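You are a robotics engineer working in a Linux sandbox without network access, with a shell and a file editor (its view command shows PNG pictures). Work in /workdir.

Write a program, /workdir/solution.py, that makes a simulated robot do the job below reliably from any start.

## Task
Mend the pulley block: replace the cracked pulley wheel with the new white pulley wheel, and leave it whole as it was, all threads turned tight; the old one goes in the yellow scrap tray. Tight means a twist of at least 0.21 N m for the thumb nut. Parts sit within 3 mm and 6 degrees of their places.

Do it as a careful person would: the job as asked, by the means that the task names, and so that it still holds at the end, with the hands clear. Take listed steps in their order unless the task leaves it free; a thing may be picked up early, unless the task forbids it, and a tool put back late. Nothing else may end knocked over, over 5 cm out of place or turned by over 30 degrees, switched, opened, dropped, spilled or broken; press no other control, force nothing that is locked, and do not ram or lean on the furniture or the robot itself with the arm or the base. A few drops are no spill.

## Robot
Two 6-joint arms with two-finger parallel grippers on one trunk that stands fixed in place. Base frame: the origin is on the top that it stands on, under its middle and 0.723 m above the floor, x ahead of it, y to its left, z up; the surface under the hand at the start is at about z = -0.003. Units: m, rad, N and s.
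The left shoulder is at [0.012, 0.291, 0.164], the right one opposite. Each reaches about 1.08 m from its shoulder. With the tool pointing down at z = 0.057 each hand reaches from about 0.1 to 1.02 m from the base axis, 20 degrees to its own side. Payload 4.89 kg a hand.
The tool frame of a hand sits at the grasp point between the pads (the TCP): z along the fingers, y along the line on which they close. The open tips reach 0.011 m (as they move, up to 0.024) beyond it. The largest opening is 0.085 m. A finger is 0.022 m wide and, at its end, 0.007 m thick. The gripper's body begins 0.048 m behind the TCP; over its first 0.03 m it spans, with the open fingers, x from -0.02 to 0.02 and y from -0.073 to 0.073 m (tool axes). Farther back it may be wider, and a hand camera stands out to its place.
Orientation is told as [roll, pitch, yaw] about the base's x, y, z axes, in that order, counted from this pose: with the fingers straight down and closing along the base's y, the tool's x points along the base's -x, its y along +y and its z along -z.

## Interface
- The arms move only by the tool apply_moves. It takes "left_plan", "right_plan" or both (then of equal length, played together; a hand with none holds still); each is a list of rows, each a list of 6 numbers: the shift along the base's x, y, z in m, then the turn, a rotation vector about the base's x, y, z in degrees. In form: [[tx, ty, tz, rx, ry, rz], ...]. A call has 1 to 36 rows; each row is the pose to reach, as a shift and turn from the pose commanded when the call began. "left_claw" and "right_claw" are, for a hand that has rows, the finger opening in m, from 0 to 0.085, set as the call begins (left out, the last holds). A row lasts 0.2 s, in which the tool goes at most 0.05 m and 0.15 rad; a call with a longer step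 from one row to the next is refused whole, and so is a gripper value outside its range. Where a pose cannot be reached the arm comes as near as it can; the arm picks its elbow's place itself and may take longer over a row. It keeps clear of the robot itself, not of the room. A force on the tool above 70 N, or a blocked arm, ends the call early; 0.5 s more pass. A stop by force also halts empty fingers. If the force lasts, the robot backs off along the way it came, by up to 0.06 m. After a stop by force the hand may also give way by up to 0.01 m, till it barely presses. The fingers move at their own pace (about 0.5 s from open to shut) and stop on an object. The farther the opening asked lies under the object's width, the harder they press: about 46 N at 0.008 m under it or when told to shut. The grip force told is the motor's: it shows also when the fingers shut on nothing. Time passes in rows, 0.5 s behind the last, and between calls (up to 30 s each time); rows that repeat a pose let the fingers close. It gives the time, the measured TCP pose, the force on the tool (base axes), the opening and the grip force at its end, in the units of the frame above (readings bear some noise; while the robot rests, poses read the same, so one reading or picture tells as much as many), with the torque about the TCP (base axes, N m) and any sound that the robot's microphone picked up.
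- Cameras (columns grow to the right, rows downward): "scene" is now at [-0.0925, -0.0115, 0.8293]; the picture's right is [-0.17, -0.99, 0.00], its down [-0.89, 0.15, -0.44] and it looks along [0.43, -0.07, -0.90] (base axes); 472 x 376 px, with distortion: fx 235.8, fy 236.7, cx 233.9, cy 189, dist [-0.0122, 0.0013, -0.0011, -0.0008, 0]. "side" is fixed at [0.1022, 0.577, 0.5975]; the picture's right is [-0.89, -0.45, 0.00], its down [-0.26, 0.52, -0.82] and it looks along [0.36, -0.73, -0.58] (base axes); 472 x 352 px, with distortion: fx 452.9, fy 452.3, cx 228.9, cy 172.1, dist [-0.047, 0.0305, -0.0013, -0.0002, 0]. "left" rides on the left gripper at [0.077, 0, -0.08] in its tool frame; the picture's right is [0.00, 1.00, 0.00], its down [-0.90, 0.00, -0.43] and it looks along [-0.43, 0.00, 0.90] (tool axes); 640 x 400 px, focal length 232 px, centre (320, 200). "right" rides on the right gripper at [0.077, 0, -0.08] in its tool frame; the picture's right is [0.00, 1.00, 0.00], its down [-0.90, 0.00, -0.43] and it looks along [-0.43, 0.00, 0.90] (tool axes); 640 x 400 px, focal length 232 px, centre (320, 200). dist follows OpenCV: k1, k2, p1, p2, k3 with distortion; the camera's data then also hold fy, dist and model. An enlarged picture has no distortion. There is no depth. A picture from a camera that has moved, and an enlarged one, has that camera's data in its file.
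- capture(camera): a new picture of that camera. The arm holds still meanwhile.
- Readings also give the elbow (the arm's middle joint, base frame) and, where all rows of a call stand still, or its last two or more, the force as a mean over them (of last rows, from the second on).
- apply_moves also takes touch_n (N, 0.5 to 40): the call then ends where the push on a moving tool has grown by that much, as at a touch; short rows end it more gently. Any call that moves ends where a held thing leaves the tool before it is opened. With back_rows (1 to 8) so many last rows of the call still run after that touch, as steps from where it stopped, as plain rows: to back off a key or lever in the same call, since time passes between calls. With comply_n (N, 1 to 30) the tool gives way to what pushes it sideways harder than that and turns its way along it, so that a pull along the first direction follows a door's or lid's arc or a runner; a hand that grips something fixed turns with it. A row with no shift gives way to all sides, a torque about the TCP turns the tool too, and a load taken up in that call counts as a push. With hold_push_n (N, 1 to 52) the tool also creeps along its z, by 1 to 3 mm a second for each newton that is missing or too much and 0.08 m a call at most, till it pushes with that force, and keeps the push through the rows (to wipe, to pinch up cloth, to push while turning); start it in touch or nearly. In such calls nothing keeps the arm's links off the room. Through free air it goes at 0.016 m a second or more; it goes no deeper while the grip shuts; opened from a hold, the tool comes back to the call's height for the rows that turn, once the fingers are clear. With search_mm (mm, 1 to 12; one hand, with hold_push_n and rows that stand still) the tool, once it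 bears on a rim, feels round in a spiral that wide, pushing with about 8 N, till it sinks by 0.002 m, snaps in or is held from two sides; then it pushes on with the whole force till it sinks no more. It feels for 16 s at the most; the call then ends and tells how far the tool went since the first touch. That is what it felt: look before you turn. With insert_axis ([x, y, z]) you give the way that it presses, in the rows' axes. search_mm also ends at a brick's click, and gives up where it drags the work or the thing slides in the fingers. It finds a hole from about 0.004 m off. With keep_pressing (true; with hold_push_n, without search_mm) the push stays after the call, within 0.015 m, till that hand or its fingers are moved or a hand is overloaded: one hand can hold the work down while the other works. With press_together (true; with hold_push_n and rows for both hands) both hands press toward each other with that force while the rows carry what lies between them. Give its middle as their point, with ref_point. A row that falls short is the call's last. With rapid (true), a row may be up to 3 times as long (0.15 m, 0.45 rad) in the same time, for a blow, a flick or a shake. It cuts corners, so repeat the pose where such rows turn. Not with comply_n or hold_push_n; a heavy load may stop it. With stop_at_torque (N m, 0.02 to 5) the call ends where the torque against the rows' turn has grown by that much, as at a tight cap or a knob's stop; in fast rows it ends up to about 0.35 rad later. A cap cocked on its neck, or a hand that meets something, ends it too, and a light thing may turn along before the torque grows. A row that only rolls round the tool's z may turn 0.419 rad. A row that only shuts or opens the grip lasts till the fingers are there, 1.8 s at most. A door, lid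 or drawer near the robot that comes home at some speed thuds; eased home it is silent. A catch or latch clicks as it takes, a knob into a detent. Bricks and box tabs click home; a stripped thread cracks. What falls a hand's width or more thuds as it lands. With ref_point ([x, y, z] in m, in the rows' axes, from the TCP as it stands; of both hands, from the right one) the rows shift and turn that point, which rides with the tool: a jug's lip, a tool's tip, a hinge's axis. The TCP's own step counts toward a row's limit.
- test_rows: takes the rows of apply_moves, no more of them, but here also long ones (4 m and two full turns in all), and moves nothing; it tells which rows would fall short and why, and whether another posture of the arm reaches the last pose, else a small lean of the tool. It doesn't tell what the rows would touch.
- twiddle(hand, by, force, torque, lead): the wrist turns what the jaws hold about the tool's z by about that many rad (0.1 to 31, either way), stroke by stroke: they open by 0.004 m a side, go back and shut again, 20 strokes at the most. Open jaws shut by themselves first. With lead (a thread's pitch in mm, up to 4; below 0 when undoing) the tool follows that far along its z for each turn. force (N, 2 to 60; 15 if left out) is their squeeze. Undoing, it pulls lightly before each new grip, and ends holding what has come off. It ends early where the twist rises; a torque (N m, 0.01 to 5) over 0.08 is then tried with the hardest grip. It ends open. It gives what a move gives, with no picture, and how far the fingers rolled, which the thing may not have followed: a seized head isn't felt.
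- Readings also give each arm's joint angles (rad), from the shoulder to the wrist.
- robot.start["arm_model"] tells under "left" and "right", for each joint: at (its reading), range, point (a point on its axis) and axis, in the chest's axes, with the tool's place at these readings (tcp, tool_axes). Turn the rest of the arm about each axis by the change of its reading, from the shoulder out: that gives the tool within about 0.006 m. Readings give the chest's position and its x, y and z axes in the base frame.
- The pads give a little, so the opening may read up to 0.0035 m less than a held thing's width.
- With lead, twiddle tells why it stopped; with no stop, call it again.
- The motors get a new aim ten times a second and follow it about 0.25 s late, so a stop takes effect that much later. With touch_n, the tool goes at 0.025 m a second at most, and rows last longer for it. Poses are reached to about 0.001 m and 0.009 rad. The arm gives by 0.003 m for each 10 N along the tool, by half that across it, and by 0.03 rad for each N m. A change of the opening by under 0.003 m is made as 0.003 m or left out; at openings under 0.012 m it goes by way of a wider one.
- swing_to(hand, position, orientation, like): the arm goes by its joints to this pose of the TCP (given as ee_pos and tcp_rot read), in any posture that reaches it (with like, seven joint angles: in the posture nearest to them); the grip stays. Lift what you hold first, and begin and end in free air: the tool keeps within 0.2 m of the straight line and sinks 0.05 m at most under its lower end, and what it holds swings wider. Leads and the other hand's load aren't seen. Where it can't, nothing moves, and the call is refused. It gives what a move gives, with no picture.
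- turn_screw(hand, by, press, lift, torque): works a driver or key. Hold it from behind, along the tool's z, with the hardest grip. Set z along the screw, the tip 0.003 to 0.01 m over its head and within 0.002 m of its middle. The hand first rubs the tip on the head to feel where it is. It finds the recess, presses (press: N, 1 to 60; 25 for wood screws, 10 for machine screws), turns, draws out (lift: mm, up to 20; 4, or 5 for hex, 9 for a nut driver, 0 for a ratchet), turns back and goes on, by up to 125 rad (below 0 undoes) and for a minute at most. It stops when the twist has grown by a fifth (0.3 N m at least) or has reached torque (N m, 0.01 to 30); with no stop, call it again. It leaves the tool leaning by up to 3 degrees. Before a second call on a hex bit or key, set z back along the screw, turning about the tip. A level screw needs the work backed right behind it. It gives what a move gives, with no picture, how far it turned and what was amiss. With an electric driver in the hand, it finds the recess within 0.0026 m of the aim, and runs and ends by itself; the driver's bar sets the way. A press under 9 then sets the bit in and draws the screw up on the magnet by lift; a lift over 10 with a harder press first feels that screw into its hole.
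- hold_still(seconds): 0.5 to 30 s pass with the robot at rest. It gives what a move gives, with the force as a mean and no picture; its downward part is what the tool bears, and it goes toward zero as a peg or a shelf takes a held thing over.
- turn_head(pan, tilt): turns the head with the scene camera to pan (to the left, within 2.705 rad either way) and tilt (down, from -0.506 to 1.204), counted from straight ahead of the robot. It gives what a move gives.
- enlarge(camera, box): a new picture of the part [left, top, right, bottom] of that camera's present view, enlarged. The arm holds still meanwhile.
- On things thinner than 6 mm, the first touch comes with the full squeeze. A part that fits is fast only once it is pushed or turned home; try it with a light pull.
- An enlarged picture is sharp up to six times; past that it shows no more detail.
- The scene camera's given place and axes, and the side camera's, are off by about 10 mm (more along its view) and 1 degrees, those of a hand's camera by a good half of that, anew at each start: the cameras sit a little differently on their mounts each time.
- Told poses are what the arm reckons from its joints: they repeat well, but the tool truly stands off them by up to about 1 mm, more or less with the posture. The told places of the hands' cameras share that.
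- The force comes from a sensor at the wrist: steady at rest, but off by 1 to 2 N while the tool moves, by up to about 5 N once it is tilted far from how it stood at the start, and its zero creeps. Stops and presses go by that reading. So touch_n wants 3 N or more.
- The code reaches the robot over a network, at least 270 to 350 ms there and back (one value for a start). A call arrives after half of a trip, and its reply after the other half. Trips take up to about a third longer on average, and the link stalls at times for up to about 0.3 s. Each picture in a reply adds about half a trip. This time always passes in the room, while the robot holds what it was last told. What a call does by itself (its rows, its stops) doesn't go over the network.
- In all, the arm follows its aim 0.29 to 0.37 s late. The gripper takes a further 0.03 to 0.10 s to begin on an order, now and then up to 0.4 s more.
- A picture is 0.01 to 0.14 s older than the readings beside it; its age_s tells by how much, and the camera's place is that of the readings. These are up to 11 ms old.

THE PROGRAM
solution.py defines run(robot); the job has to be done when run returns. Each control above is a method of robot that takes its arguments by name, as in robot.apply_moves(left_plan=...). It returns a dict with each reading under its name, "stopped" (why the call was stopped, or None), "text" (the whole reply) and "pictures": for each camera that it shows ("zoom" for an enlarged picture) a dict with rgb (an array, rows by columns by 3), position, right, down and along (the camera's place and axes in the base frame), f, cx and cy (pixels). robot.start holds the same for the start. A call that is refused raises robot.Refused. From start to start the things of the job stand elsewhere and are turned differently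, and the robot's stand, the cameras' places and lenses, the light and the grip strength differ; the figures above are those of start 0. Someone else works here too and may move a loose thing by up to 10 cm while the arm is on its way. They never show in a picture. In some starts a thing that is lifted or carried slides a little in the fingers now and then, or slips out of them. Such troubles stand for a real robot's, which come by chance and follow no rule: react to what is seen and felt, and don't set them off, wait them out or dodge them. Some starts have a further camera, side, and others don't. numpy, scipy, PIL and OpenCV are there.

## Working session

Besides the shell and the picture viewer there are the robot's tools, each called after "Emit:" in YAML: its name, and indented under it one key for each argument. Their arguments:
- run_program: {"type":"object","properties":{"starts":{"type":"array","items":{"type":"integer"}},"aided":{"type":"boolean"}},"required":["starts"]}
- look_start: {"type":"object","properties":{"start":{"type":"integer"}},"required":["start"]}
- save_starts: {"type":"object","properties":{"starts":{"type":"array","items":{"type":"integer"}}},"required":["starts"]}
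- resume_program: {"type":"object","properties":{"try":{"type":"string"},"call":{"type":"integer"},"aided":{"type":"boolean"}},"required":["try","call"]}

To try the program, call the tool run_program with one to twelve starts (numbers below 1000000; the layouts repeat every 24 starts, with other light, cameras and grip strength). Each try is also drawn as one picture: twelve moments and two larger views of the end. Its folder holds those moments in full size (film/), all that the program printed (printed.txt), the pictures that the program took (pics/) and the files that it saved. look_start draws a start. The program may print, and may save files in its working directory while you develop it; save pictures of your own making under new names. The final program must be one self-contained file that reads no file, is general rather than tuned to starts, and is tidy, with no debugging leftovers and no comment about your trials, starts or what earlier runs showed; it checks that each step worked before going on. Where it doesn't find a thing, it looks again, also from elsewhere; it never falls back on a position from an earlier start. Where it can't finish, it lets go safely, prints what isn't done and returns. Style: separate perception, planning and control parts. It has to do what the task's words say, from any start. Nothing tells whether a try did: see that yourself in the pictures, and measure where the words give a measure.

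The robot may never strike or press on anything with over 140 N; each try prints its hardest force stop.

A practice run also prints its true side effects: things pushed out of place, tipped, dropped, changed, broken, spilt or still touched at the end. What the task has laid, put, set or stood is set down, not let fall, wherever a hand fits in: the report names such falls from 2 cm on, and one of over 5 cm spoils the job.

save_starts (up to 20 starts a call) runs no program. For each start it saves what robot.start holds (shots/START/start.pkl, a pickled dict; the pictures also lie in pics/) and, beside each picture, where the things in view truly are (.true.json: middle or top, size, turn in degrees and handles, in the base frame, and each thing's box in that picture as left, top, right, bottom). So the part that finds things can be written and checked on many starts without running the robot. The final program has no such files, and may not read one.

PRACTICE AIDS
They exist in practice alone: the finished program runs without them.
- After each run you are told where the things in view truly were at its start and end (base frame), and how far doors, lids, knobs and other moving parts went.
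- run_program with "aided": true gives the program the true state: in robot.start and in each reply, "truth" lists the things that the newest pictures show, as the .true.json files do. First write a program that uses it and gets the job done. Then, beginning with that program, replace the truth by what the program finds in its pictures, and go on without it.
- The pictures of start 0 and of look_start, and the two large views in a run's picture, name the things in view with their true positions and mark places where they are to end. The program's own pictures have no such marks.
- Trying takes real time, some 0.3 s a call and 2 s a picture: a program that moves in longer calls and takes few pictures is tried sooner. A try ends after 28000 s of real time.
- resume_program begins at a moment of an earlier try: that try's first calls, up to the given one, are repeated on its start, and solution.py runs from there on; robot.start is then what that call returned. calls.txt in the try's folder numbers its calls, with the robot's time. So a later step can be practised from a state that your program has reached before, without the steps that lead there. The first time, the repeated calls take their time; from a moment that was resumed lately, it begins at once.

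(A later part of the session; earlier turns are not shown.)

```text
truly, at the start (base frame, m): pulley wheel middle [0.237, -0.057, 0.01], turned -161.0 degrees; pulley wheel middle [0.312, 0.033, 0.035], turned -88.0 degrees; pulley cover middle [0.312, 0.033, 0.052], turned -88.0 degrees; distance sleeve middle [0.31, 0.095, 0.026], turned -88.0 degrees; thumb nut middle [0.31, 0.095, 0.065], turned -88.0 degrees; thumb nut middle [0.315, -0.029, 0.065], turned -88.0 degrees; cracked pulley wheel middle [0.312, 0.033, 0.015], turned -88.0 degrees; yellow scrap tray top [0.436, 0.173, 0.004], turned -88.0 degrees; napkin middle [0.57, 0.382, 0.008], its own corners [[0.605, 0.354, -0.004], [0.51, 0.337, -0.009], [0.504, 0.423, 0.035], [0.612, 0.38, -0.009]], 25% lying open; face cloth middle [0.427, 0.383, 0.015], its own corners [[0.451, 0.332, 0.019], [0.393, 0.378, -0.006], [0.417, 0.32, -0.003], [0.532, 0.398, -0.007]], 24% lying open; scrap tray middle [0.436, 0.173, 0.012], turned -88.0 degrees; pulley block leaflet middle [0.652, 0.047, 0.124], turned -88.0 degrees; orange sock middle [0.562, -0.283, 0.01], its own corners (two of the hem, then the upper outer ends) [[0.48, -0.327, 0.001], [0.577, -0.308, 0.017], [0.559, -0.294, -0.004], [0.569, -0.239, -0.004]], the middle of its top edge [0.565, -0.231, 0.021], 38% lying open; sock tray middle [0.545, -0.283, 0.003], turned -88.0 degrees; tea towel middle [0.27, 0.367, 0.009], its own corners [[0.29, 0.414, 0.024], [0.233, 0.39, -0.008], [0.169, 0.298, 0.008], [0.34, 0.287, -0.008]], 22% lying open; pulley block board middle [0.382, 0.036, -0.002], turned -88.0 degrees
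truly, at the end (base frame, m): pulley wheel middle [0.312, 0.033, 0.015], turned -102.0 degrees; pulley wheel middle [0.312, 0.033, 0.035], turned -43.0 degrees; pulley cover middle [0.312, 0.033, 0.052], turned -88.0 degrees; distance sleeve middle [0.31, 0.095, 0.026], turned -88.0 degrees; distance sleeve middle [0.313, -0.029, 0.026], turned -88.0 degrees; thumb nut middle [0.31, 0.095, 0.065], turned -38.0 degrees; thumb nut middle [0.314, -0.029, 0.065], turned -9.0 degrees; cracked pulley wheel middle [0.437, 0.173, 0.014], turned -88.0 degrees; yellow scrap tray top [0.436, 0.173, 0.004], turned -88.0 degrees; pulley plate middle [0.312, 0.033, 0.035], turned -88.0 degrees; pulley block board middle [0.382, 0.036, -0.002], turned -88.0 degrees; orange sock middle [0.324, -0.32, 0.019], its own corners (two of the hem, then the upper outer ends) [[0.294, -0.371, 0.001], [0.355, -0.282, -0.001], [0.318, -0.262, -0.003], [0.373, -0.284, 0.005]], the middle of its top edge [0.351, -0.353, 0.023], 28% lying open; orange sock middle [0.562, -0.283, 0.01], its own corners (two of the hem, then the upper outer ends) [[0.48, -0.327, 0.001], [0.577, -0.308, 0.017], [0.559, -0.294, -0.004], [0.569, -0.239, -0.004]], the middle of its top edge [0.565, -0.231, 0.021], 38% lying open; sock tray middle [0.545, -0.283, 0.003], turned -88.0 degrees; scrap tray middle [0.436, 0.173, 0.012], turned -88.0 degrees; linen tray middle [0.326, -0.317, 0.003], turned -88.0 degrees
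The left thumb nut is tightened to 0.33 N m.
The right thumb nut is tightened to 0.31 N m.
The pulley block is mended.
sim 861.4 real 1271

start 32: the program ran to its end; ended at 839 s after 445 calls; force stops 0; side effects: none; picture: runs/016_start32/film.png
truly, at the start (base frame, m): pulley wheel middle [0.374, -0.201, 0.018], turned 86.0 degrees; pulley wheel middle [0.284, -0.058, 0.043], turned -86.0 degrees; pulley cover middle [0.284, -0.058, 0.059], turned -86.0 degrees; distance sleeve middle [0.279, 0.004, 0.033], turned -86.0 degrees; thumb nut middle [0.279, 0.004, 0.073], turned -86.0 degrees; thumb nut middle [0.288, -0.12, 0.073], turned -86.0 degrees; cracked pulley wheel middle [0.284, -0.058, 0.023], turned -86.0 degrees; yellow scrap tray top [0.404, 0.086, 0.012], turned -86.0 degrees; pulley block leaflet middle [0.622, -0.034, 0.131], turned -86.0 degrees; orange sock middle [0.543, -0.367, 0.017], its own corners (two of the hem, then the upper outer ends) [[0.463, -0.413, 0.008], [0.559, -0.391, 0.025], [0.54, -0.378, 0.004], [0.548, -0.322, 0.004]], the middle of its top edge [0.545, -0.314, 0.029], 38% lying open; sock tray middle [0.526, -0.367, 0.011], turned -86.0 degrees; scrap tray middle [0.404, 0.086, 0.02], turned -86.0 degrees; pulley block board middle [0.353, -0.053, 0.006], turned -86.0 degrees; orange sock middle [0.306, -0.411, 0.027], its own corners (two of the hem, then the upper outer ends) [[0.278, -0.463, 0.008], [0.336, -0.371, 0.007], [0.299, -0.353, 0.004], [0.354, -0.374, 0.013]], the middle of its top edge [0.335, -0.443, 0.03], 28% lying open; pulley plate middle [0.284, -0.058, 0.043], turned -86.0 degrees; linen tray middle [0.309, -0.407, 0.011], turned -86.0 degrees
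truly, at the end (base frame, m): pulley wheel middle [0.283, -0.058, 0.023], turned 85.0 degrees; pulley wheel middle [0.283, -0.058, 0.043], turned -147.0 degrees; pulley cover middle [0.283, -0.058, 0.059], turned -86.0 degrees; distance sleeve middle [0.279, 0.004, 0.033], turned -86.0 degrees; distance sleeve middle [0.287, -0.12, 0.033], turned -87.0 degrees; thumb nut middle [0.279, 0.004, 0.073], turned 5.0 degrees; thumb nut middle [0.287, -0.12, 0.073], turned 9.0 degrees; cracked pulley wheel middle [0.403, 0.086, 0.022], turned -86.0 degrees; yellow scrap tray top [0.403, 0.086, 0.012], turned -86.0 degrees; orange sock middle [0.543, -0.367, 0.017], its own corners (two of the hem, then the upper outer ends) [[0.463, -0.413, 0.008], [0.559, -0.391, 0.025], [0.54, -0.378, 0.004], [0.548, -0.322, 0.004]], the middle of its top edge [0.545, -0.314, 0.029], 38% lying open; pulley plate middle [0.283, -0.058, 0.043], turned -86.0 degrees; sock tray middle [0.526, -0.367, 0.011], turned -86.0 degrees; orange sock middle [0.306, -0.411, 0.027], its own corners (two of the hem, then the upper outer ends) [[0.278, -0.463, 0.008], [0.336, -0.371, 0.007], [0.299, -0.353, 0.004], [0.354, -0.374, 0.013]], the middle of its top edge [0.335, -0.443, 0.03], 28% lying open; pulley block board middle [0.353, -0.053, 0.006], turned -86.0 degrees; linen tray middle [0.309, -0.407, 0.011], turned -86.0 degrees; scrap tray middle [0.403, 0.086, 0.02], turned -86.0 degrees
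Trying again: the fingers met something on their way to the wheel.
The left thumb nut is tightened to 0.31 N m.
The right thumb nut is tightened to 0.31 N m.
The pulley block is mended.
sim 838.4 real 1163

start 33: the program ran to its end; ended at 849 s after 443 calls; force stops 0; side effects: none; picture: runs/016_start33/film.png
truly, at the start (base frame, m): pulley wheel middle [0.358, -0.103, 0.011], turned -60.0 degrees; pulley wheel middle [0.283, 0.072, 0.036], turned -94.0 degrees; pulley cover middle [0.283, 0.072, 0.053], turned -94.0 degrees; distance sleeve middle [0.288, 0.134, 0.027], turned -94.0 degrees; distance sleeve middle [0.279, 0.01, 0.027], turned -94.0 degrees; thumb nut middle [0.288, 0.134, 0.067], turned -94.0 degrees; thumb nut middle [0.279, 0.01, 0.067], turned -94.0 degrees; cracked pulley wheel middle [0.283, 0.072, 0.016], turned -94.0 degrees; yellow scrap tray top [0.423, 0.197, 0.005], turned -94.0 degrees; pulley block leaflet middle [0.622, 0.047, 0.125], turned -94.0 degrees; scrap tray middle [0.423, 0.197, 0.014], turned -94.0 degrees; napkin middle [0.579, 0.389, 0.009], its own corners [[0.611, 0.358, -0.003], [0.515, 0.351, -0.007], [0.519, 0.437, 0.036], [0.621, 0.383, -0.007]], 25% lying open; orange sock middle [0.495, -0.271, 0.011], its own corners (two of the hem, then the upper outer ends) [[0.409, -0.305, 0.002], [0.508, -0.297, 0.018], [0.491, -0.281, -0.002], [0.507, -0.227, -0.003]], the middle of its top edge [0.505, -0.219, 0.022], 38% lying open; face cloth middle [0.437, 0.407, 0.016], its own corners [[0.455, 0.353, 0.021], [0.403, 0.406, -0.005], [0.42, 0.345, -0.002], [0.543, 0.409, -0.005]], 24% lying open; sock tray middle [0.479, -0.268, 0.005], turned -94.0 degrees; pulley block board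 middle [0.353, 0.067, 0.0], turned -94.0 degrees
truly, at the end (base frame, m): pulley wheel middle [0.283, 0.072, 0.016], turned -61.0 degrees; pulley wheel middle [0.283, 0.072, 0.036], turned -95.0 degrees; pulley cover middle [0.283, 0.072, 0.053], turned -95.0 degrees; distance sleeve middle [0.288, 0.134, 0.027], turned -95.0 degrees; distance sleeve middle [0.278, 0.011, 0.027], turned -95.0 degrees; thumb nut middle [0.288, 0.134, 0.067], turned -44.0 degrees; thumb nut middle [0.278, 0.011, 0.067], turned -35.0 degrees; cracked pulley wheel middle [0.423, 0.197, 0.015], turned -94.0 degrees; yellow scrap tray top [0.423, 0.197, 0.005], turned -94.0 degrees; pulley plate middle [0.283, 0.072, 0.037], turned -95.0 degrees; pulley block board middle [0.353, 0.067, 0.0], turned -94.0 degrees; orange sock middle [0.495, -0.271, 0.011], its own corners (two of the hem, then the upper outer ends) [[0.409, -0.305, 0.002], [0.508, -0.297, 0.018], [0.491, -0.281, -0.002], [0.507, -0.227, -0.003]], the middle of its top edge [0.505, -0.219, 0.022], 38% lying open; sock tray middle [0.479, -0.268, 0.005], turned -94.0 degrees; scrap tray middle [0.423, 0.197, 0.014], turned -94.0 degrees; pulley block leaflet middle [0.622, 0.047, 0.125], turned -94.0 degrees; orange sock middle [0.255, -0.28, 0.021], its own corners (two of the hem, then the upper outer ends) [[0.219, -0.328, 0.002], [0.29, -0.246, 0.0], [0.256, -0.222, -0.002], [0.308, -0.25, 0.006]], the middle of its top edge [0.278, -0.316, 0.024], 28% lying open
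The left thumb nut is tightened to 0.37 N m.
The right thumb nut is tightened to 0.32 N m.
The pulley block is mended.
sim 849.3 real 1260

start 35: the program ran to its end; ended at 874 s after 445 calls; force stops 0; side effects: none; picture: runs/016_start35/film.png
truly, at the start (base frame, m): pulley wheel middle [0.395, -0.064, 0.011], turned -92.0 degrees; pulley wheel middle [0.326, 0.007, 0.036], turned -96.0 degrees; pulley cover middle [0.326, 0.007, 0.053], turned -96.0 degrees; distance sleeve middle [0.333, 0.069, 0.027], turned -96.0 degrees; distance sleeve middle [0.319, -0.055, 0.027], turned -96.0 degrees; thumb nut middle [0.333, 0.069, 0.067], turned -96.0 degrees; thumb nut middle [0.319, -0.055, 0.067], turned -96.0 degrees; cracked pulley wheel middle [0.326, 0.007, 0.016], turned -96.0 degrees; yellow scrap tray top [0.471, 0.126, 0.005], turned -96.0 degrees; face cloth middle [0.493, 0.335, 0.016], its own corners [[0.509, 0.281, 0.021], [0.459, 0.335, -0.005], [0.474, 0.274, -0.002], [0.6, 0.334, -0.005]], 24% lying open; scrap tray middle [0.471, 0.126, 0.014], turned -96.0 degrees; napkin middle [0.634, 0.312, 0.009], its own corners [[0.665, 0.28, -0.002], [0.568, 0.277, -0.007], [0.576, 0.363, 0.036], [0.676, 0.304, -0.007]], 25% lying open; pulley block leaflet middle [0.664, -0.031, 0.125], turned -96.0 degrees; tea towel middle [0.336, 0.343, 0.011], its own corners [[0.363, 0.387, 0.025], [0.302, 0.371, -0.007], [0.226, 0.29, 0.009], [0.392, 0.253, -0.007]], 22% lying open; orange sock middle [0.524, -0.344, 0.011], its own corners (two of the hem, then the upper outer ends) [[0.437, -0.375, 0.002], [0.536, -0.371, 0.018], [0.52, -0.354, -0.002], [0.538, -0.301, -0.002]], the middle of its top edge [0.536, -0.293, 0.022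], 38% lying open; sock tray middle [0.508, -0.341, 0.005], turned -96.0 degrees
truly, at the end (base frame, m): pulley wheel middle [0.326, 0.008, 0.016], turned -18.0 degrees; pulley wheel middle [0.326, 0.008, 0.036], turned -97.0 degrees; pulley cover middle [0.326, 0.008, 0.053], turned -97.0 degrees; distance sleeve middle [0.334, 0.069, 0.027], turned -97.0 degrees; distance sleeve middle [0.319, -0.054, 0.027], turned -97.0 degrees; thumb nut middle [0.334, 0.069, 0.067], turned -49.0 degrees; thumb nut middle [0.319, -0.054, 0.067], turned -49.0 degrees; cracked pulley wheel middle [0.47, 0.126, 0.015], turned -96.0 degrees; yellow scrap tray top [0.471, 0.126, 0.005], turned -96.0 degrees; orange sock middle [0.524, -0.344, 0.011], its own corners (two of the hem, then the upper outer ends) [[0.437, -0.375, 0.002], [0.536, -0.371, 0.018], [0.52, -0.354, -0.002], [0.538, -0.301, -0.002]], the middle of its top edge [0.536, -0.293, 0.022], 38% lying open; pulley plate middle [0.326, 0.007, 0.037], turned -97.0 degrees; sock tray middle [0.508, -0.341, 0.005], turned -96.0 degrees; pulley block board middle [0.396, -0.001, 0.0], turned -96.0 degrees; orange sock middle [0.284, -0.344, 0.021], its own corners (two of the hem, then the upper outer ends) [[0.246, -0.39, 0.002], [0.321, -0.311, 0.0], [0.287, -0.286, -0.002], [0.338, -0.316, 0.007]], the middle of its top edge [0.306, -0.38, 0.024], 28% lying open; scrap tray middle [0.471, 0.126, 0.014], turned -96.0 degrees; linen tray middle [0.287, -0.341, 0.005], turned -96.0 degrees
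The left thumb nut is tightened to 0.35 N m.
The right thumb nut is tightened to 0.31 N m.
The pulley block is mended.
sim 874.1 real 1288

start 37: the program ran to its end; ended at 856 s after 439 calls; force stops 0; side effects: none; picture: runs/016_start37/film.png
truly, at the start (base frame, m): pulley wheel middle [0.364, -0.083, 0.009], turned 145.0 degrees; pulley wheel middle [0.275, -0.07, 0.034], turned -91.0 degrees; pulley cover middle [0.275, -0.07, 0.051], turned -91.0 degrees; distance sleeve middle [0.276, -0.008, 0.025], turned -91.0 degrees; thumb nut middle [0.276, -0.008, 0.065], turned -91.0 degrees; thumb nut middle [0.274, -0.132, 0.065], turned -91.0 degrees; cracked pulley wheel middle [0.275, -0.07, 0.014], turned -91.0 degrees; yellow scrap tray top [0.408, 0.063, 0.003], turned -91.0 degrees; pulley block leaflet middle [0.615, -0.077, 0.123], turned -91.0 degrees; orange sock middle [0.504, -0.401, 0.009], its own corners (two of the hem, then the upper outer ends) [[0.42, -0.439, 0.0], [0.518, -0.426, 0.016], [0.501, -0.411, -0.004], [0.514, -0.357, -0.004]], the middle of its top edge [0.511, -0.349, 0.02], 38% lying open; sock tray middle [0.488, -0.399, 0.003], turned -91.0 degrees; napkin middle [0.554, 0.262, 0.007], its own corners [[0.587, 0.233, -0.004], [0.491, 0.221, -0.009], [0.491, 0.307, 0.034], [0.596, 0.258, -0.009]], 25% lying open; orange sock middle [0.265, -0.423, 0.019], its own corners (two of the hem, then the upper outer ends) [[0.232, -0.472, 0.0], [0.298, -0.386, -0.002], [0.263, -0.365, -0.004], [0.316, -0.39, 0.004]], the middle of its top edge [0.29, -0.457, 0.022], 28% lying open; scrap tray middle [0.408, 0.063, 0.012], turned -91.0 degrees; linen tray middle [0.267, -0.42, 0.003], turned -91.0 degrees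; face cloth middle [0.411, 0.272, 0.014], its own corners [[0.432, 0.22, 0.019], [0.377, 0.27, -0.007], [0.397, 0.21, -0.004], [0.517, 0.281, -0.007]], 24% lying open
truly, at the end (base frame, m): pulley wheel middle [0.274, -0.069, 0.014], turned 84.0 degrees; pulley wheel middle [0.274, -0.069, 0.034], turned -93.0 degrees; pulley cover middle [0.274, -0.069, 0.051], turned -92.0 degrees; distance sleeve middle [0.277, -0.007, 0.025], turned -92.0 degrees; thumb nut middle [0.277, -0.007, 0.065], turned -19.0 degrees; thumb nut middle [0.273, -0.131, 0.065], turned 93.0 degrees; cracked pulley wheel middle [0.407, 0.062, 0.013], turned -90.0 degrees; yellow scrap tray top [0.408, 0.063, 0.003], turned -91.0 degrees; orange sock middle [0.504, -0.401, 0.009], its own corners (two of the hem, then the upper outer ends) [[0.42, -0.439, 0.0], [0.518, -0.426, 0.016], [0.501, -0.411, -0.004], [0.514, -0.357, -0.004]], the middle of its top edge [0.511, -0.349, 0.02], 38% lying open; pulley plate middle [0.275, -0.069, 0.035], turned -92.0 degrees; sock tray middle [0.488, -0.399, 0.003], turned -91.0 degrees; pulley block board middle [0.345, -0.071, -0.002], turned -91.0 degrees; orange sock middle [0.265, -0.423, 0.019], its own corners (two of the hem, then the upper outer ends) [[0.232, -0.472, 0.0], [0.298, -0.386, -0.002], [0.263, -0.365, -0.004], [0.316, -0.39, 0.004]], the middle of its top edge [0.29, -0.457, 0.022], 28% lying open; scrap tray middle [0.408, 0.063, 0.012], turned -91.0 degrees; linen tray middle [0.267, -0.42, 0.003], turned -91.0 degrees; pulley block leaflet middle [0.615, -0.077, 0.123], turned -91.0 degrees
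The left thumb nut is tightened to 0.33 N m.
The right thumb nut is tightened to 0.34 N m.
The pulley block is mended.
sim 855.6 real 1170

start 38: the program ran to its end; ended at 824 s after 435 calls; force stops 0; side effects: none; picture: runs/016_start38/film.png
truly, at the start (base frame, m): pulley wheel middle [0.282, 0.06, 0.019], turned 96.0 degrees; pulley wheel middle [0.282, -0.09, 0.044], turned -90.0 degrees; pulley cover middle [0.282, -0.09, 0.061], turned -90.0 degrees; distance sleeve middle [0.282, -0.028, 0.035], turned -90.0 degrees; thumb nut middle [0.282, -0.028, 0.074], turned -90.0 degrees; thumb nut middle [0.281, -0.152, 0.074], turned -90.0 degrees; cracked pulley wheel middle [0.282, -0.09, 0.024], turned -90.0 degrees; yellow scrap tray top [0.413, 0.044, 0.013], turned -90.0 degrees; pulley block leaflet middle [0.621, -0.092, 0.132], turned -90.0 degrees; orange sock middle [0.516, -0.418, 0.019], its own corners (two of the hem, then the upper outer ends) [[0.432, -0.457, 0.009], [0.53, -0.443, 0.026], [0.512, -0.429, 0.005], [0.525, -0.374, 0.005]], the middle of its top edge [0.522, -0.366, 0.03], 38% lying open; sock tray middle [0.499, -0.416, 0.012], turned -90.0 degrees; napkin middle [0.556, 0.246, 0.016], its own corners [[0.59, 0.217, 0.005], [0.494, 0.204, 0.0], [0.493, 0.29, 0.044], [0.598, 0.242, 0.0]], 25% lying open; scrap tray middle [0.413, 0.044, 0.021], turned -90.0 degrees; orange sock middle [0.276, -0.443, 0.028], its own corners (two of the hem, then the upper outer ends) [[0.244, -0.493, 0.009], [0.31, -0.406, 0.008], [0.273, -0.385, 0.005], [0.327, -0.41, 0.014]], the middle of its top edge [0.302, -0.477, 0.032], 28% lying open; linen tray middle [0.279, -0.44, 0.012], turned -90.0 degrees; face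 cloth middle [0.413, 0.254, 0.024], its own corners [[0.435, 0.202, 0.028], [0.38, 0.251, 0.002], [0.4, 0.191, 0.006], [0.519, 0.264, 0.002]], 24% lying open
truly, at the end (base frame, m): pulley wheel middle [0.281, -0.089, 0.024], turned 95.0 degrees; pulley wheel middle [0.281, -0.089, 0.044], turned -46.0 degrees; pulley cover middle [0.281, -0.089, 0.061], turned -91.0 degrees; distance sleeve middle [0.282, -0.027, 0.035], turned -91.0 degrees; distance sleeve middle [0.28, -0.151, 0.035], turned -91.0 degrees; thumb nut middle [0.282, -0.027, 0.074], turned -15.0 degrees; thumb nut middle [0.28, -0.151, 0.074], turned 96.0 degrees; cracked pulley wheel middle [0.412, 0.044, 0.023], turned -90.0 degrees; yellow scrap tray top [0.412, 0.044, 0.013], turned -90.0 degrees; orange sock middle [0.516, -0.418, 0.019], its own corners (two of the hem, then the upper outer ends) [[0.432, -0.457, 0.009], [0.53, -0.443, 0.026], [0.512, -0.429, 0.005], [0.525, -0.374, 0.005]], the middle of its top edge [0.522, -0.366, 0.03], 38% lying open; sock tray middle [0.499, -0.416, 0.012], turned -90.0 degrees; pulley plate middle [0.281, -0.089, 0.044], turned -91.0 degrees; pulley block board middle [0.351, -0.09, 0.007], turned -90.0 degrees; orange sock middle [0.276, -0.443, 0.028], its own corners (two of the hem, then the upper outer ends) [[0.244, -0.493, 0.009], [0.31, -0.406, 0.008], [0.273, -0.385, 0.005], [0.327, -0.41, 0.014]], the middle of its top edge [0.302, -0.477, 0.032], 28% lying open; scrap tray middle [0.412, 0.044, 0.021], turned -90.0 degrees; linen tray middle [0.279, -0.44, 0.012], turned -90.0 degrees
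The left thumb nut is tightened to 0.38 N m.
The right thumb nut is tightened to 0.32 N m.
The pulley block is mended.
sim 823.6 real 1193
```

```bash
cd /workdir && f=runs/016_start28/log.txt; n=$(grep -n "not on its seat" $f | head -1 | cut -d: -f1); sed -n "$((n-12)),$((n+42))p" $f | sed 's/stopped in row \([0-9]*\) (left hand): the \(.\{20\}\).*/STOP \1 \2/' | cut -c1-190
```

```text
[378 758s]   mv  23 0.0 -0.0 -0.0 [5.7, -0.6, -269.9] {'stop_at_torque': 0.12} -> 314.9 36.0 90.6 [0.01, 0.019, -3.033] F [-1.8, 1.4, -0.9] Mz -0.15 w 0.026 23.2 ['STOP 23 torque grew by the
[379 760s]   mv  1 0.0 0.0 0.0 [0.0, 0.0, 0.0] {'left_claw': 0.036} -> 315.1 35.9 90.7 [0.011, 0.019, -3.024] F [-0.7, 0.6, -0.9] Mz -0.01 w 0.0364 0.1 
[380 763s]   mv  12 -0.0 0.0 0.0 [-5.4, 2.3, 268.1] {} -> 315.0 36.0 90.2 [-0.019, 0.007, 1.655] F [0.0, 0.4, -1.4] Mz -0.01 w 0.0364 0.0 
[381 764s]   mv  1 0.0 0.0 0.0 [0.0, 0.0, 0.0] {'left_claw': 0.0} -> 314.9 36.0 90.7 [-0.019, 0.007, 1.655] F [0.2, 0.0, -1.2] Mz 0.02 w 0.026 47.5 
[382 766s]   mv  5 -0.0 0.0 0.0 [0.2, -0.1, -10.3] {} -> 315.2 36.0 90.7 [-0.017, 0.009, 1.485] F [0.9, -1.1, -0.9] Mz 0.32 w 0.026 47.4 
[383 768s]   mv  3 -0.0 0.0 0.0 [0.1, -0.0, -3.4] {} -> 315.4 36.1 90.7 [-0.017, 0.011, 1.426] F [1.2, -0.7, -0.5] Mz 0.36 w 0.026 47.8 
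[383 768s] tighten 0.33
[384 770s]   mv  1 0.0 0.0 0.0 [0.0, 0.0, 0.0] {'left_claw': 0.038} -> 315.4 36.1 90.7 [-0.018, 0.011, 1.415] F [-0.8, 0.3, -0.3] Mz -0.01 w 0.038 0.1 
[385 772s]   mv  5 0.0 0.0 35.9 [0.0, 0.0, 0.0] {} -> 315.5 36.2 126.5 [-0.018, 0.011, 1.415] F [-1.0, 0.5, -1.0] Mz -0.02 w 0.038 0.1 
[386 773s]   mv  1 0.0 0.0 0.0 [0.0, 0.0, 0.0] {'left_claw': 0.085} -> 315.4 36.2 126.4 [-0.018, 0.011, 1.415] F [-1.1, 0.5, -0.8] Mz -0.01 w 0.0853 0.1 
[387 773s] best_fit red 0.028 n2 f2 (315.6 32.6 63.6 y-87.9 t0.0) s0.59 v1.00 err -0.4 -3.4 0.1 thumb nut tilt 180
[387 773s] best_fit red 0.028 n50 f2 (316.0 35.9 80.6 y0.0 t180.0) s0.97 v1.00 err -0.0 -0.1 0.1 thumb nut tilt 180
[387 773s] SETBACK in mount the left thumb nut is not on its seat
[387 773s] STEP back_off
[388 776s]   mv  3 0.0 0.0 0.0 [0.0, 0.0, 0.0] {} -> 315.4 36.2 126.4 [-0.018, 0.011, 1.415] F [-1.5, 0.7, -0.7] Mz -0.02 w 0.0853 0.0 
[389 777s]   mv  1 0.0 0.0 0.0 [0.0, 0.0, 0.0] {'left_claw': 0.085} -> 315.4 36.2 126.4 [-0.018, 0.011, 1.415] F [-0.8, 0.3, -0.9] Mz -0.02 w 0.0853 0.1 
[390 778s]   mv  3 0.0 0.0 0.2 [0.0, 0.0, 0.0] {} -> 315.4 36.2 126.4 [-0.018, 0.011, 1.415] F [-1.0, 0.6, -1.3] Mz -0.03 w 0.0853 0.0 
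[391 780s]   mv  1 0.0 0.0 0.0 [0.0, 0.0, 0.0] {'left_claw': 0.085} -> 315.4 36.2 126.4 [-0.018, 0.011, 1.415] F [-1.2, 0.0, -1.3] Mz -0.02 w 0.0853 0.0 
[391 780s] STEP take left thumb nut
[393 786s]   mv  24 0.3 7.5 5.0 [-0.8, -38.8, -164.6] {'left_claw': 0.085} -> 315.3 43.1 131.6 [0.0, -0.454, -1.538] F [1.1, -0.1, -1.8] Mz -0.09 w 0.0853 0.1 
[394 786s] best_fit red 0.028 n2 f2 (315.8 35.5 80.6 y0.0 t180.0) s0.92 v1.00 err -0.2 -0.5 0.1 thumb nut tilt 180
[395 788s]   mv  3 0.2 0.2 0.0 [0.2, 0.0, 0.2] {'left_claw': 0.04} -> 315.3 44.2 131.7 [0.0, -0.454, -1.538] F [0.9, 0.3, -1.4] Mz -0.08 w 0.0404 0.0 
[396 791s]   mv  10 0.2 -0.9 -40.3 [0.2, 0.0, 0.2] {'touch_n': 4.0} -> 315.6 43.3 91.4 [0.0, -0.447, -1.531] F [0.2, 0.2, -0.6] Mz -0.04 w 0.0404 0.1 
[397 791s] best_fit red 0.028 n2 f2 (315.8 34.7 80.6 y0.0 t180.0) s0.77 v1.00 err -0.2 -1.3 0.1 thumb nut tilt 180
[397 791s] best_fit red 0.028 n50 f2 (315.8 34.7 80.6 y0.0 t180.0) s0.77 v1.00 err -0.2 -1.3 0.1 thumb nut tilt 180
[397 791s] best_fit red 0.028 n15 f5 (315.6 36.7 81.4 y78.8 t179.5) s0.83 v1.00 err -0.4 0.6 0.9 thumb nut tilt 180
[398 794s]   mv  3 -0.1 -0.8 0.0 [-0.2, -0.0, -0.2] {} -> 315.5 42.4 91.4 [0.0, -0.447, -1.531] F [-0.1, 0.5, -0.7] Mz -0.03 w 0.0404 0.1 
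[399 795s]   mv  1 0.0 0.0 0.0 [0.0, 0.0, 0.0] {'left_claw': 0.016} -> 315.4 42.6 91.5 [0.0, -0.447, -1.531] F [-0.5, 1.7, 0.0] Mz -0.06 w 0.0272 45.3 
[400 797s]   mv  5 0.0 0.0 10.0 [0.0, 0.0, 0.0] {} -> 315.2 41.6 99.8 [0.0, -0.445, -1.534] F [0.5, 0.5, -7.6] Mz -0.18 w 0.0268 44.5 
[401 800s]   mv  6 0.2 1.0 -8.3 [-0.1, -0.0, 0.2] {'touch_n': 10.0} -> 315.5 42.4 96.6 [0.005, -0.45, -1.539] F [-4.2, -1.2, 4.1] Mz -0.17 w 0.0268 44.1 
[401 800s] SETBACK in take the left hand did not get to its place
[401 800s] STEP back_off
[402 801s]   mv  3 0.0 0.0 0.0 [0.0, 0.0, 0.0] {} -> 315.6 42.5 96.6 [0.005, -0.452, -1.539] F [-3.3, -1.1, 4.4] Mz -0.2 w 0.0268 44.2 
[403 803s]   mv  4 0.0 0.0 30.0 [0.0, 0.0, 0.0] {} -> 315.1 43.2 123.0 [0.0, -0.448, -1.534] F [-0.5, 0.5, -7.2] Mz -0.11 w 0.026 40.8 
[403 803s] STEP park left thumb nut
[404 803s] best_fit red 0.028 n6 f3 (315.6 35.0 111.1 y-132.5 t179.9) s0.56 v0.80 err -0.4 -2.0 -0.4 thumb nut tilt 168
[404 803s] best_fit red 0.028 n30 f4 (315.0 40.5 114.1 y-88.4 t170.7) s0.72 v0.75 err -1.1 4.9 2.7 thumb nut tilt 168
[404 803s] find_held (-1.3 -0.4 -9.0 y-0.0 t145.0)
[406 808s]   mv  12 120.2 -67.3 3.6 [77.2, 2.8, -0.0] {} -> 436.5 -24.6 128.6 [-0.005, 0.888, -1.539] F [-2.8, 4.0, -0.6] Mz -0.48 w 0.0264 41.1 
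[407 808s] is_bare False
[409 812s]   mv  7 -115.6 -159.7 -2.0 [0.7, -0.2, 0.0] {} -> 323.6 -180.3 129.9 [0.019, 0.913, -1.526] F [6.7, 15.3, 13.1] Mz -0.48 w 0.026 40.4 
[409 812s] SETBACK in park the left hand did not get to its place
[409 812s] STEP back_off
[410 813s]   mv  3 0.0 0.0 0.0 [0.0, 0.0, 0.0] {} -> 319.9 -183.8 125.2 [0.011, 0.908, -1.524] F [-2.9, 1.1, 0.3] Mz -0.31 w 0.0128 0.1 ['STOP 3 held thing left the 
[411 815s]   mv  1 0.0 0.0 0.0 [0.0, 0.0, 0.0] {'left_claw': 0.024800000000000003} -> 320.1 -183.9 125.2 [0.009, 0.908, -1.525] F [-2.9, 0.9, 0.2] Mz -0.31 w 0.0252 0.1 
[412 816s]   mv  3 0.0 0.0 1.4 [0.0, 0.0, 0.0] {} -> 320.2 -183.7 126.7 [0.009, 0.908, -1.525] F [-2.4, 0.6, 0.0] Mz -0.25 w 0.0252 0.1 
[413 818s]   mv  1 0.0 0.0 0.0 [0.0, 0.0, 0.0] {'left_claw': 0.085} -> 320.2 -183.7 126.6 [0.009, 0.908, -1.525] F [-2.4, 0.6, -0.2] Mz -0.25 w 0.0853 0.1 
[413 818s] STEP take left thumb nut
[415 822s]   mv  12 -4.7 226.2 4.8 [-77.8, -2.6, -0.4] {'left_claw': 0.085} -> 315.3 42.1 132.0 [0.003, -0.45, -1.532] F [0.3, -0.2, -1.9] Mz -0.04 w 0.0853 0.0 
[416 822s] best_fit red 0.028 n1 f2 None s0.00 v0.00 
[416 822s] best_fit red 0.028 n25 f2 None s0.00 v0.00 
[416 822s] best_fit red 0.028 n5 f5 None s0.00 v0.00 
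[416 822s] STEP search left thumb nut
[418 827s]   mv  14 31.5 -66.3 124.6 [19.3, 21.1, 88.1] {'left_claw': 0.085} -> 346.5 -23.8 255.9 [-0.004, -0.002, 0.032] F [-0.4, -0.2, -1.1] Mz -0.02 w 0.0853 0.1 
[420 827s] best_fit red 0.028 n2 f2 (347.3 -222.6 6.6 y-87.9 t0.0) s0.26 v1.00 err -1.7 -1.6 -2.9 thumb nut tilt 42
```

```bash
cd /workdir && f=runs/016_start19/log.txt; n=$(grep -n "SETBACK" $f | head -1 | cut -d: -f1); sed -n "$((n-8)),$((n+60))p" $f | grep -v "mv  [13] 0.0 0.0 0.0" | sed 's/stopped in row \([0-9]*\) (left hand): the \(.\{20\}\).*/STOP \1 \2/' | cut -c1-170
```

```text
[85 173s] STEP park left thumb nut
[86 173s] best_fit red 0.028 n6 f3 (285.0 -10.1 91.2 y87.1 t1.3) s0.98 v0.72 err 0.2 -0.1 0.7 thumb nut tilt 2
[86 173s] find_held (0.6 0.2 -27.2 y-0.0 t0.0)
[88 180s]   mv  24 123.2 -127.8 0.6 [-2.1, -0.5, -174.5] {} -> 409.0 -137.9 120.1 [0.001, 0.004, -1.52] F [0.0, 0.7, -0.1] Mz -0.01 w 0.0275 41.4 
[89 180s] is_bare True
[90 180s] best_fit red 0.028 n6 f3 (409.5 -138.2 92.2 y-87.1 t0.4) s1.00 v0.72 err 0.5 -0.3 -0.3 thumb nut tilt 1
[90 180s] find_held (0.6 0.2 -27.3 y0.0 t0.0)
[91 185s]   mv  18 -0.2 -0.0 -83.6 [-0.2, 0.0, -0.4] {'touch_n': 4.0} -> 408.4 -138.3 52.3 [0.001, 0.003, -1.529] F [0.0, 0.2, 0.2] Mz 0.01 w 0.0165 0.0 ['STOP 14 held th
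[91 185s] SETBACK in park the left thumb nut is not in the fingers
[91 185s] STEP back_off
[94 190s]   mv  7 0.0 0.0 66.8 [0.0, 0.0, 0.0] {} -> 408.4 -138.1 118.6 [0.001, 0.003, -1.529] F [0.6, 0.0, -0.1] Mz 0.0 w 0.0284 0.0 
[95 192s] STEP take left thumb nut
[97 194s]   mv  7 -123.2 128.1 5.6 [-0.2, 0.0, 0.1] {'left_claw': 0.085} -> 285.1 -10.3 124.4 [0.001, 0.003, -1.529] F [0.2, -0.4, 0.3] Mz 0.01 w 0.0851 0.1 
[98 194s] best_fit red 0.028 n1 f2 None s0.00 v0.00 
[98 194s] best_fit red 0.028 n25 f2 None s0.00 v0.00 
[98 194s] best_fit red 0.028 n5 f5 None s0.00 v0.00 
[98 194s] STEP search left thumb nut
[100 200s]   mv  14 32.8 -60.2 124.8 [-0.2, -0.1, 90.1] {'left_claw': 0.085} -> 317.9 -70.1 249.4 [-0.002, -0.005, 0.049] F [-0.5, 0.5, -0.4] Mz -0.01 w 0.0851 0.0 
[102 200s] best_fit red 0.028 n2 f2 (402.8 -113.3 -0.8 y-87.5 t0.0) s0.30 v1.00 err -1.2 3.7 -4.3 thumb nut tilt 90
[102 200s] best_fit red 0.028 n50 f2 (408.0 -123.9 13.2 y-153.4 t90.0) s1.00 v1.00 err 0.2 0.7 1.2 thumb nut tilt 90
[104 204s]   mv  11 82.8 -39.3 -130.2 [-13.5, -23.3, -65.1] {'left_claw': 0.085} -> 400.9 -109.5 119.7 [0.004, -0.449, -1.112] F [-0.4, -0.4, -0.2] Mz 0.04 w 0.0851 0.0 
[105 204s] best_fit red 0.028 n2 f2 (407.6 -123.4 13.2 y-153.0 t90.0) s0.93 v1.00 err -0.2 1.2 1.2 thumb nut tilt 90
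[106 206s]   mv  3 -0.7 0.6 0.0 [-0.1, 0.2, 0.6] {'left_claw': 0.04} -> 400.1 -108.7 119.8 [-0.005, -0.445, -1.096] F [0.0, -0.2, -0.1] Mz 0.0 w 0.0405 0.2 
[107 212s]   mv  20 0.1 -0.2 -90.5 [-0.1, -0.4, -0.1] {'touch_n': 4.0} -> 399.9 -109.3 28.3 [0.004, -0.449, -1.101] F [0.1, -0.4, -0.2] Mz 0.01 w 0.0405 0.1 
[108 212s] best_fit red 0.028 n3 f2 (407.5 -121.9 13.2 y-151.3 t90.0) s0.41 v1.00 err -0.6 2.5 1.2 thumb nut tilt 90
[108 212s] best_fit red 0.028 n75 f2 (403.9 -118.9 4.7 y-168.9 t41.3) s0.43 v1.00 err -1.2 3.6 -1.0 thumb nut tilt 90
[108 212s] best_fit red 0.028 n20 f5 (408.2 -120.2 -2.2 y-153.0 t26.0) s0.53 v1.00 err 1.6 -0.4 -6.5 thumb nut tilt 90
[108 212s] SETBACK in take the left thumb nut has moved
[108 212s] STEP back_off
[111 218s]   mv  8 0.0 0.0 90.8 [0.0, 0.0, 0.0] {} -> 400.3 -109.1 119.1 [0.004, -0.45, -1.101] F [-0.1, -0.1, -0.9] Mz 0.0 w 0.0524 0.1 
[112 220s] STEP take left thumb nut
[114 222s]   mv  3 -0.1 0.2 0.2 [-0.1, 0.2, 0.0] {'left_claw': 0.085} -> 400.4 -109.2 120.0 [0.004, -0.45, -1.101] F [-0.2, -0.4, -1.0] Mz 0.01 w 0.0851 0.1 
[115 222s] best_fit red 0.028 n2 f2 (407.6 -123.3 13.2 y-152.9 t90.0) s0.95 v1.00 err -0.3 1.3 1.2 thumb nut tilt 90
[116 224s]   mv  3 -0.2 0.4 0.0 [-0.1, 0.2, 0.1] {'left_claw': 0.04} -> 399.6 -108.8 120.1 [-0.007, -0.454, -1.096] F [0.4, 0.0, -0.4] Mz -0.04 w 0.04 0.1 
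[117 229s]   mv  20 0.6 -0.0 -90.8 [0.4, -0.2, 0.1] {'touch_n': 4.0} -> 399.8 -108.9 29.3 [0.007, -0.448, -1.101] F [-0.2, -0.2, 0.1] Mz 0.03 w 0.04 0.0 
[118 229s] best_fit red 0.028 n3 f2 (401.6 -111.1 13.2 y-151.5 t90.0) s0.43 v1.00 err -6.4 13.4 1.2 thumb nut tilt 90
[118 229s] best_fit red 0.028 n75 f2 (401.3 -111.3 13.2 y-154.3 t90.0) s0.45 v1.00 err -6.4 13.4 1.2 thumb nut tilt 90
[118 229s] best_fit red 0.028 n20 f5 (407.7 -119.7 -1.8 y-152.7 t27.3) s0.55 v1.00 err 1.1 0.3 -6.2 thumb nut tilt 90
[118 229s] SETBACK in take the left thumb nut has moved
[118 229s] STEP back_off
[121 236s]   mv  8 0.0 0.0 89.8 [0.0, 0.0, 0.0] {} -> 400.3 -108.8 118.9 [0.007, -0.448, -1.101] F [0.2, -0.2, -1.0] Mz -0.02 w 0.0519 0.0 
[122 237s] STEP take left thumb nut
[124 239s]   mv  3 -0.1 -0.0 0.4 [-0.3, 0.3, -0.0] {'left_claw': 0.085} -> 400.4 -108.7 118.8 [-0.007, -0.454, -1.096] F [0.1, -0.5, -0.7] Mz -0.02 w 0.0847 0.1 
[125 239s] best_fit red 0.028 n2 f2 (407.5 -123.6 13.2 y-153.0 t90.0) s0.91 v1.00 err -0.3 1.0 1.2 thumb nut tilt 90
[126 241s]   mv  3 -0.3 -0.4 0.0 [0.4, -0.2, -0.0] {'left_claw': 0.04} -> 400.4 -108.8 118.8 [-0.002, -0.445, -1.097] F [-0.2, -0.5, -0.6] Mz 0.01 w 0.0407 0.0 
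[127 246s]   mv  19 -0.3 -0.3 -89.5 [-0.2, -0.2, -0.1] {'touch_n': 4.0} -> 399.6 -109.5 29.6 [0.005, -0.448, -1.101] F [-0.3, -0.5, -0.3] Mz 0.04 w 0.0407 0.1 
[128 246s] best_fit red 0.028 n3 f2 (401.4 -110.6 13.2 y-151.2 t90.0) s0.42 v1.00 err -6.7 13.9 1.2 thumb nut tilt 90
[128 246s] best_fit red 0.028 n75 f2 (401.4 -110.6 13.2 y-151.2 t90.0) s0.42 v1.00 err -6.7 13.9 1.2 thumb nut tilt 90
[128 246s] best_fit red 0.028 n20 f5 (374.2 -71.2 32.6 y-154.0 t14.8) s0.52 v0.61 err -7.7 2.6 31.8 pulley wheel tilt 0
[128 246s] SETBACK in take the left thumb nut has moved
[128 246s] STEP back_off
[131 253s]   mv  8 0.0 0.0 89.7 [0.0, 0.0, 0.0] {} -> 399.4 -109.2 118.9 [0.002, -0.455, -1.099] F [0.1, -0.4, -1.0] Mz -0.01 w 0.0528 0.0 
[132 254s] STEP take left thumb nut
[134 256s]   mv  3 0.5 0.0 -0.6 [0.2, 0.2, -0.1] {'left_claw': 0.085} -> 400.2 -109.7 118.7 [0.005, -0.449, -1.102] F [0.2, -0.5, -0.7] Mz -0.01 w 0.0851 0.0 
[135 256s] best_fit red 0.028 n2 f2 (407.6 -123.3 13.2 y-153.0 t90.0) s0.93 v1.00 err -0.3 1.3 1.2 thumb nut tilt 90
[136 258s]   mv  3 -0.0 0.9 0.0 [-0.2, 0.2, -0.0] {'left_claw': 0.04} -> 400.5 -108.5 118.9 [-0.003, -0.443, -1.098] F [0.1, -0.3, -0.6] Mz 0.0 w 0.0405 0.1 
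[137 263s]   mv  19 -0.3 -0.3 -89.6 [-0.3, -0.3, -0.1] {'touch_n': 4.0} -> 400.6 -108.5 29.4 [0.002, -0.456, -1.1] F [-0.3, -0.2, -0.6] Mz 0.02 w 0.0405 0.1 
```

```bash
cd /workdir && f=runs/016_start28/log.txt; n=$(grep -n "SETBACK" $f | head -1 | cut -d: -f1); sed -n "$((n-5)),$((n+52))p" $f | grep -v "mv  [13] " | sed 's/stopped in row \([0-9]*\) (left hand): the \(.\{20\}\).*/STOP \1 \2/' | cut -c1-150; echo ...; n=$(grep -n "STEP take left" $f | sed -n 3p | cut -d: -f1); sed -n "$n,$((n+40))p" $f | grep -v "  mv " | cut -c1-150
```

```text
[85 177s]   mv  4 0.0 0.0 17.5 [0.0, 0.0, 0.0] {} -> 316.0 36.7 126.7 [0.044, 0.014, 1.656] F [-0.5, -0.3, -1.1] Mz -0.02 w 0.0256 46.1 
[85 177s] STEP park left thumb nut
[86 177s] best_fit red 0.028 n6 f3 (314.8 36.5 99.4 y94.9 t2.7) s1.00 v0.65 err -0.8 -0.3 -0.1 thumb nut tilt 4
[86 177s] find_held (0.2 -0.1 -26.9 y0.0 t0.0)
[88 184s]   mv  25 120.0 -57.9 -0.1 [-3.9, -1.5, -182.7] {} -> 435.8 -21.4 126.5 [-0.001, 0.0, -1.529] F [-0.3, 0.0, -0.9] Mz -0.01 w 0.0164 0.1 ['hea
[88 184s] SETBACK in park the left thumb nut is not in the fingers
[88 184s] STEP back_off
[92 190s] STEP take left thumb nut
[94 193s]   mv  6 -119.8 57.6 5.0 [0.0, -0.1, -0.3] {'left_claw': 0.085} -> 315.4 36.3 131.0 [0.001, -0.004, -1.536] F [-0.6, 0.0, -0.5] Mz -0.01 w 0.
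[95 193s] best_fit red 0.028 n1 f2 None s0.00 v0.00 
[95 193s] best_fit red 0.028 n25 f2 None s0.00 v0.00 
[95 193s] best_fit red 0.028 n5 f5 None s0.00 v0.00 
[95 193s] STEP search left thumb nut
[97 198s]   mv  14 32.6 -60.9 125.6 [0.1, 0.2, 90.1] {'left_claw': 0.085} -> 348.3 -24.7 257.2 [0.002, 0.003, 0.038] F [0.1, -0.6, -0.8] Mz -0.02 w 0.
[99 198s] best_fit red 0.028 n1 f2 None s0.00 v0.00 
[99 198s] best_fit red 0.028 n25 f2 None s0.00 v0.00 
[99 198s] best_fit red 0.028 n5 f5 None s0.00 v0.00 
[100 198s] best_fit red 0.028 n2 f2 (431.4 18.3 6.6 y-87.9 t0.0) s0.80 v1.00 err -3.6 -1.7 0.1 thumb nut tilt 180
[102 204s]   mv  14 83.1 43.0 -130.6 [-0.2, -0.1, -90.1] {'left_claw': 0.085} -> 432.1 18.8 126.7 [-0.003, 0.003, -1.531] F [-0.6, 0.2, -0.3] Mz -0.01
[103 204s] best_fit red 0.028 n2 f2 (433.9 21.3 6.6 y-87.9 t0.0) s0.76 v1.00 err -1.1 1.3 0.1 thumb nut tilt 180
[103 204s] best_fit red 0.028 n50 f2 (434.2 19.1 23.6 y0.0 t180.0) s0.98 v1.00 err -0.8 -0.9 0.1 thumb nut tilt 180
[105 212s]   mv  20 0.1 0.6 -93.9 [0.3, -0.2, 0.3] {'touch_n': 4.0} -> 433.8 19.1 32.4 [0.002, 0.004, -1.532] F [-0.3, 0.0, -0.6] Mz 0.0 w 0.0396 0.0 
[106 212s] best_fit red 0.028 n2 f2 (434.0 19.0 23.6 y0.0 t180.0) s0.98 v1.00 err -1.0 -1.0 0.1 thumb nut tilt 180
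[109 217s]   mv  5 0.0 0.0 10.0 [0.0, 0.0, 0.0] {} -> 434.0 19.2 42.1 [0.002, -0.005, -1.532] F [-0.2, -0.2, -0.7] Mz -0.02 w 0.026 44.2 
[110 220s]   mv  8 0.0 0.0 84.5 [0.0, 0.0, 0.0] {} -> 433.9 19.2 127.0 [0.002, -0.005, -1.532] F [0.0, 0.1, -0.9] Mz -0.02 w 0.026 43.8 
[110 220s] STEP park left thumb nut
[111 220s] best_fit red 0.028 n6 f3 (434.0 19.3 118.1 y66.2 t179.7) s0.99 v0.78 err -1.0 -0.8 -0.4 thumb nut tilt 180
[111 220s] find_held (0.3 -0.1 -8.4 y0.0 t180.0)
[113 224s]   mv  9 2.6 -52.7 -0.4 [51.8, 2.1, -0.1] {} -> 436.8 -34.0 126.9 [-0.002, 0.906, -1.538] F [-3.0, 0.5, 0.7] Mz -0.32 w 0.026 44.3 
[114 224s] is_bare True
[115 224s] best_fit red 0.028 n6 f3 (436.4 -27.4 121.5 y1.9 t128.1) s0.92 v0.78 err -0.8 -0.7 -0.8 thumb nut tilt 128
[115 224s] find_held (0.3 -0.2 -8.3 y86.4 t180.0)
[116 230s]   mv  18 -0.3 0.5 -83.4 [-0.3, -0.1, 0.1] {'touch_n': 4.0} -> 436.5 -33.3 43.1 [-0.003, 0.897, -1.54] F [-2.7, 0.8, 0.5] Mz -0.28 w 0.026 4
[117 233s]   mv  17 0.0 -0.2 -25.6 [0.2, -0.1, 0.2] {'touch_n': 4.0} -> 436.5 -33.2 32.8 [-0.003, 0.897, -1.54] F [-2.7, 0.6, 1.8] Mz -0.28 w 0.026 44
[118 233s] best_fit red 0.028 n6 f3 (436.0 -26.4 27.0 y2.1 t128.5) s0.97 v0.78 err -1.2 -0.7 -0.3 thumb nut tilt 128
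[118 233s] find_held (0.4 -0.2 -8.5 y85.0 t180.0)
[120 238s]   mv  8 0.0 0.0 93.8 [0.0, 0.0, 0.0] {} -> 436.2 -33.2 126.7 [-0.003, 0.897, -1.54] F [-2.5, 1.3, 0.8] Mz -0.27 w 0.038 0.0 
[122 239s] best_fit red 0.028 n2 f2 (434.9 -8.5 5.6 y2.1 t0.0) s0.84 v1.00 err -1.1 -0.5 -0.9 thumb nut tilt 180
[122 239s] STEP take right thumb nut
[124 243s]   mv  9 -115.9 -54.5 5.0 [-51.4, -2.1, -0.2] {'left_claw': 0.085} -> 320.3 -87.3 132.1 [0.004, 0.004, -1.532] F [-0.2, -0.1, -0.3] Mz -0.01
[125 243s] best_fit red 0.028 n2 f2 (320.5 -87.9 63.6 y-87.9 t0.0) s0.91 v1.00 err -0.5 -0.9 0.1 thumb nut tilt 0
[127 248s]   mv  10 0.2 0.3 -40.7 [0.3, -0.4, -0.1] {'touch_n': 4.0} -> 321.2 -87.4 90.8 [0.002, 0.003, -1.541] F [-0.7, 0.0, -0.1] Mz -0.01 w 0.0396 
[128 248s] best_fit red 0.028 n3 f2 (320.6 -87.6 63.6 y-87.9 t0.0) s0.95 v1.00 err -0.4 -0.6 0.1 thumb nut tilt 0
[131 254s]   mv  5 -0.0 -0.0 0.0 [0.2, 0.4, -98.1] {} -> 320.0 -88.6 90.4 [0.0, -0.002, 3.04] F [0.1, -0.1, -0.1] Mz -0.01 w 0.0356 0.1 
[133 259s]   mv  12 0.0 -0.0 0.9 [0.3, -0.0, 270.0] {} -> 320.4 -87.7 91.5 [0.002, -0.002, 1.466] F [-0.1, 0.3, -0.9] Mz -0.04 w 0.0276 47.4 
...
[328 633s] STEP take left thumb nut
[331 636s] best_fit red 0.028 n2 f2 (435.1 -6.2 5.6 y2.1 t0.0) s0.83 v1.00 err -0.9 1.8 -0.9 thumb nut tilt 180
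[334 644s] best_fit red 0.028 n3 f2 (434.9 -4.5 5.6 y2.1 t0.0) s0.58 v1.00 err -1.1 3.5 -0.9 thumb nut tilt 180
[334 644s] best_fit red 0.028 n75 f2 (435.4 -9.0 22.6 y0.0 t180.0) s0.95 v1.00 err -0.6 -1.0 -0.9 thumb nut tilt 180
[338 652s] STEP mount left thumb nut
[339 652s] best_fit red 0.028 n6 f3 (435.1 -7.8 97.6 y-88.1 t0.4) s0.89 v0.66 err -0.9 -0.8 -4.9 thumb nut tilt 180
[339 652s] best_fit red 0.028 n30 f4 (435.1 -7.7 97.6 y-88.1 t0.2) s0.89 v0.66 err -0.9 -0.7 -4.9 thumb nut tilt 180
[339 652s] find_held (-0.7 -0.2 -28.6 y-0.0 t0.0)
[341 654s] locate_block (316.8 -25.2 6.6 y-87.9 t0.0)err -2.2 -0.2 -12.9 pulley wheel tilt 0
[343 657s] best_fit red 0.028 n6 f3 (314.6 36.9 97.9 y-87.6 t0.3) s0.85 v0.66 err -0.4 -0.2 -4.6 thumb nut tilt 180
[343 657s] best_fit red 0.028 n30 f4 (314.6 37.0 97.9 y-87.6 t0.5) s0.85 v0.66 err -0.4 -0.1 -4.6 thumb nut tilt 180
[343 657s] find_held (-0.7 -0.2 -28.6 y-0.0 t0.0)
[345 660s] best_fit red 0.028 n6 f3 (314.6 37.5 89.5 y-88.1 t0.3) s0.92 v0.66 err -0.4 0.4 -4.0 thumb nut tilt 180
[345 660s] find_held (-1.0 -0.2 -28.3 y-0.0 t0.0)
[348 665s] best_fit red 0.028 n6 f3 (315.0 37.2 67.0 y-88.1 t0.2) s0.89 v0.66 err -1.0 0.2 -4.5 thumb nut tilt 180
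[348 665s] best_fit red 0.028 n30 f4 (314.9 37.4 67.1 y-88.1 t0.3) s0.89 v0.66 err -1.1 0.3 -4.4 thumb nut tilt 180
[348 665s] find_held (-1.0 -0.2 -28.3 y-0.0 t0.0)
```

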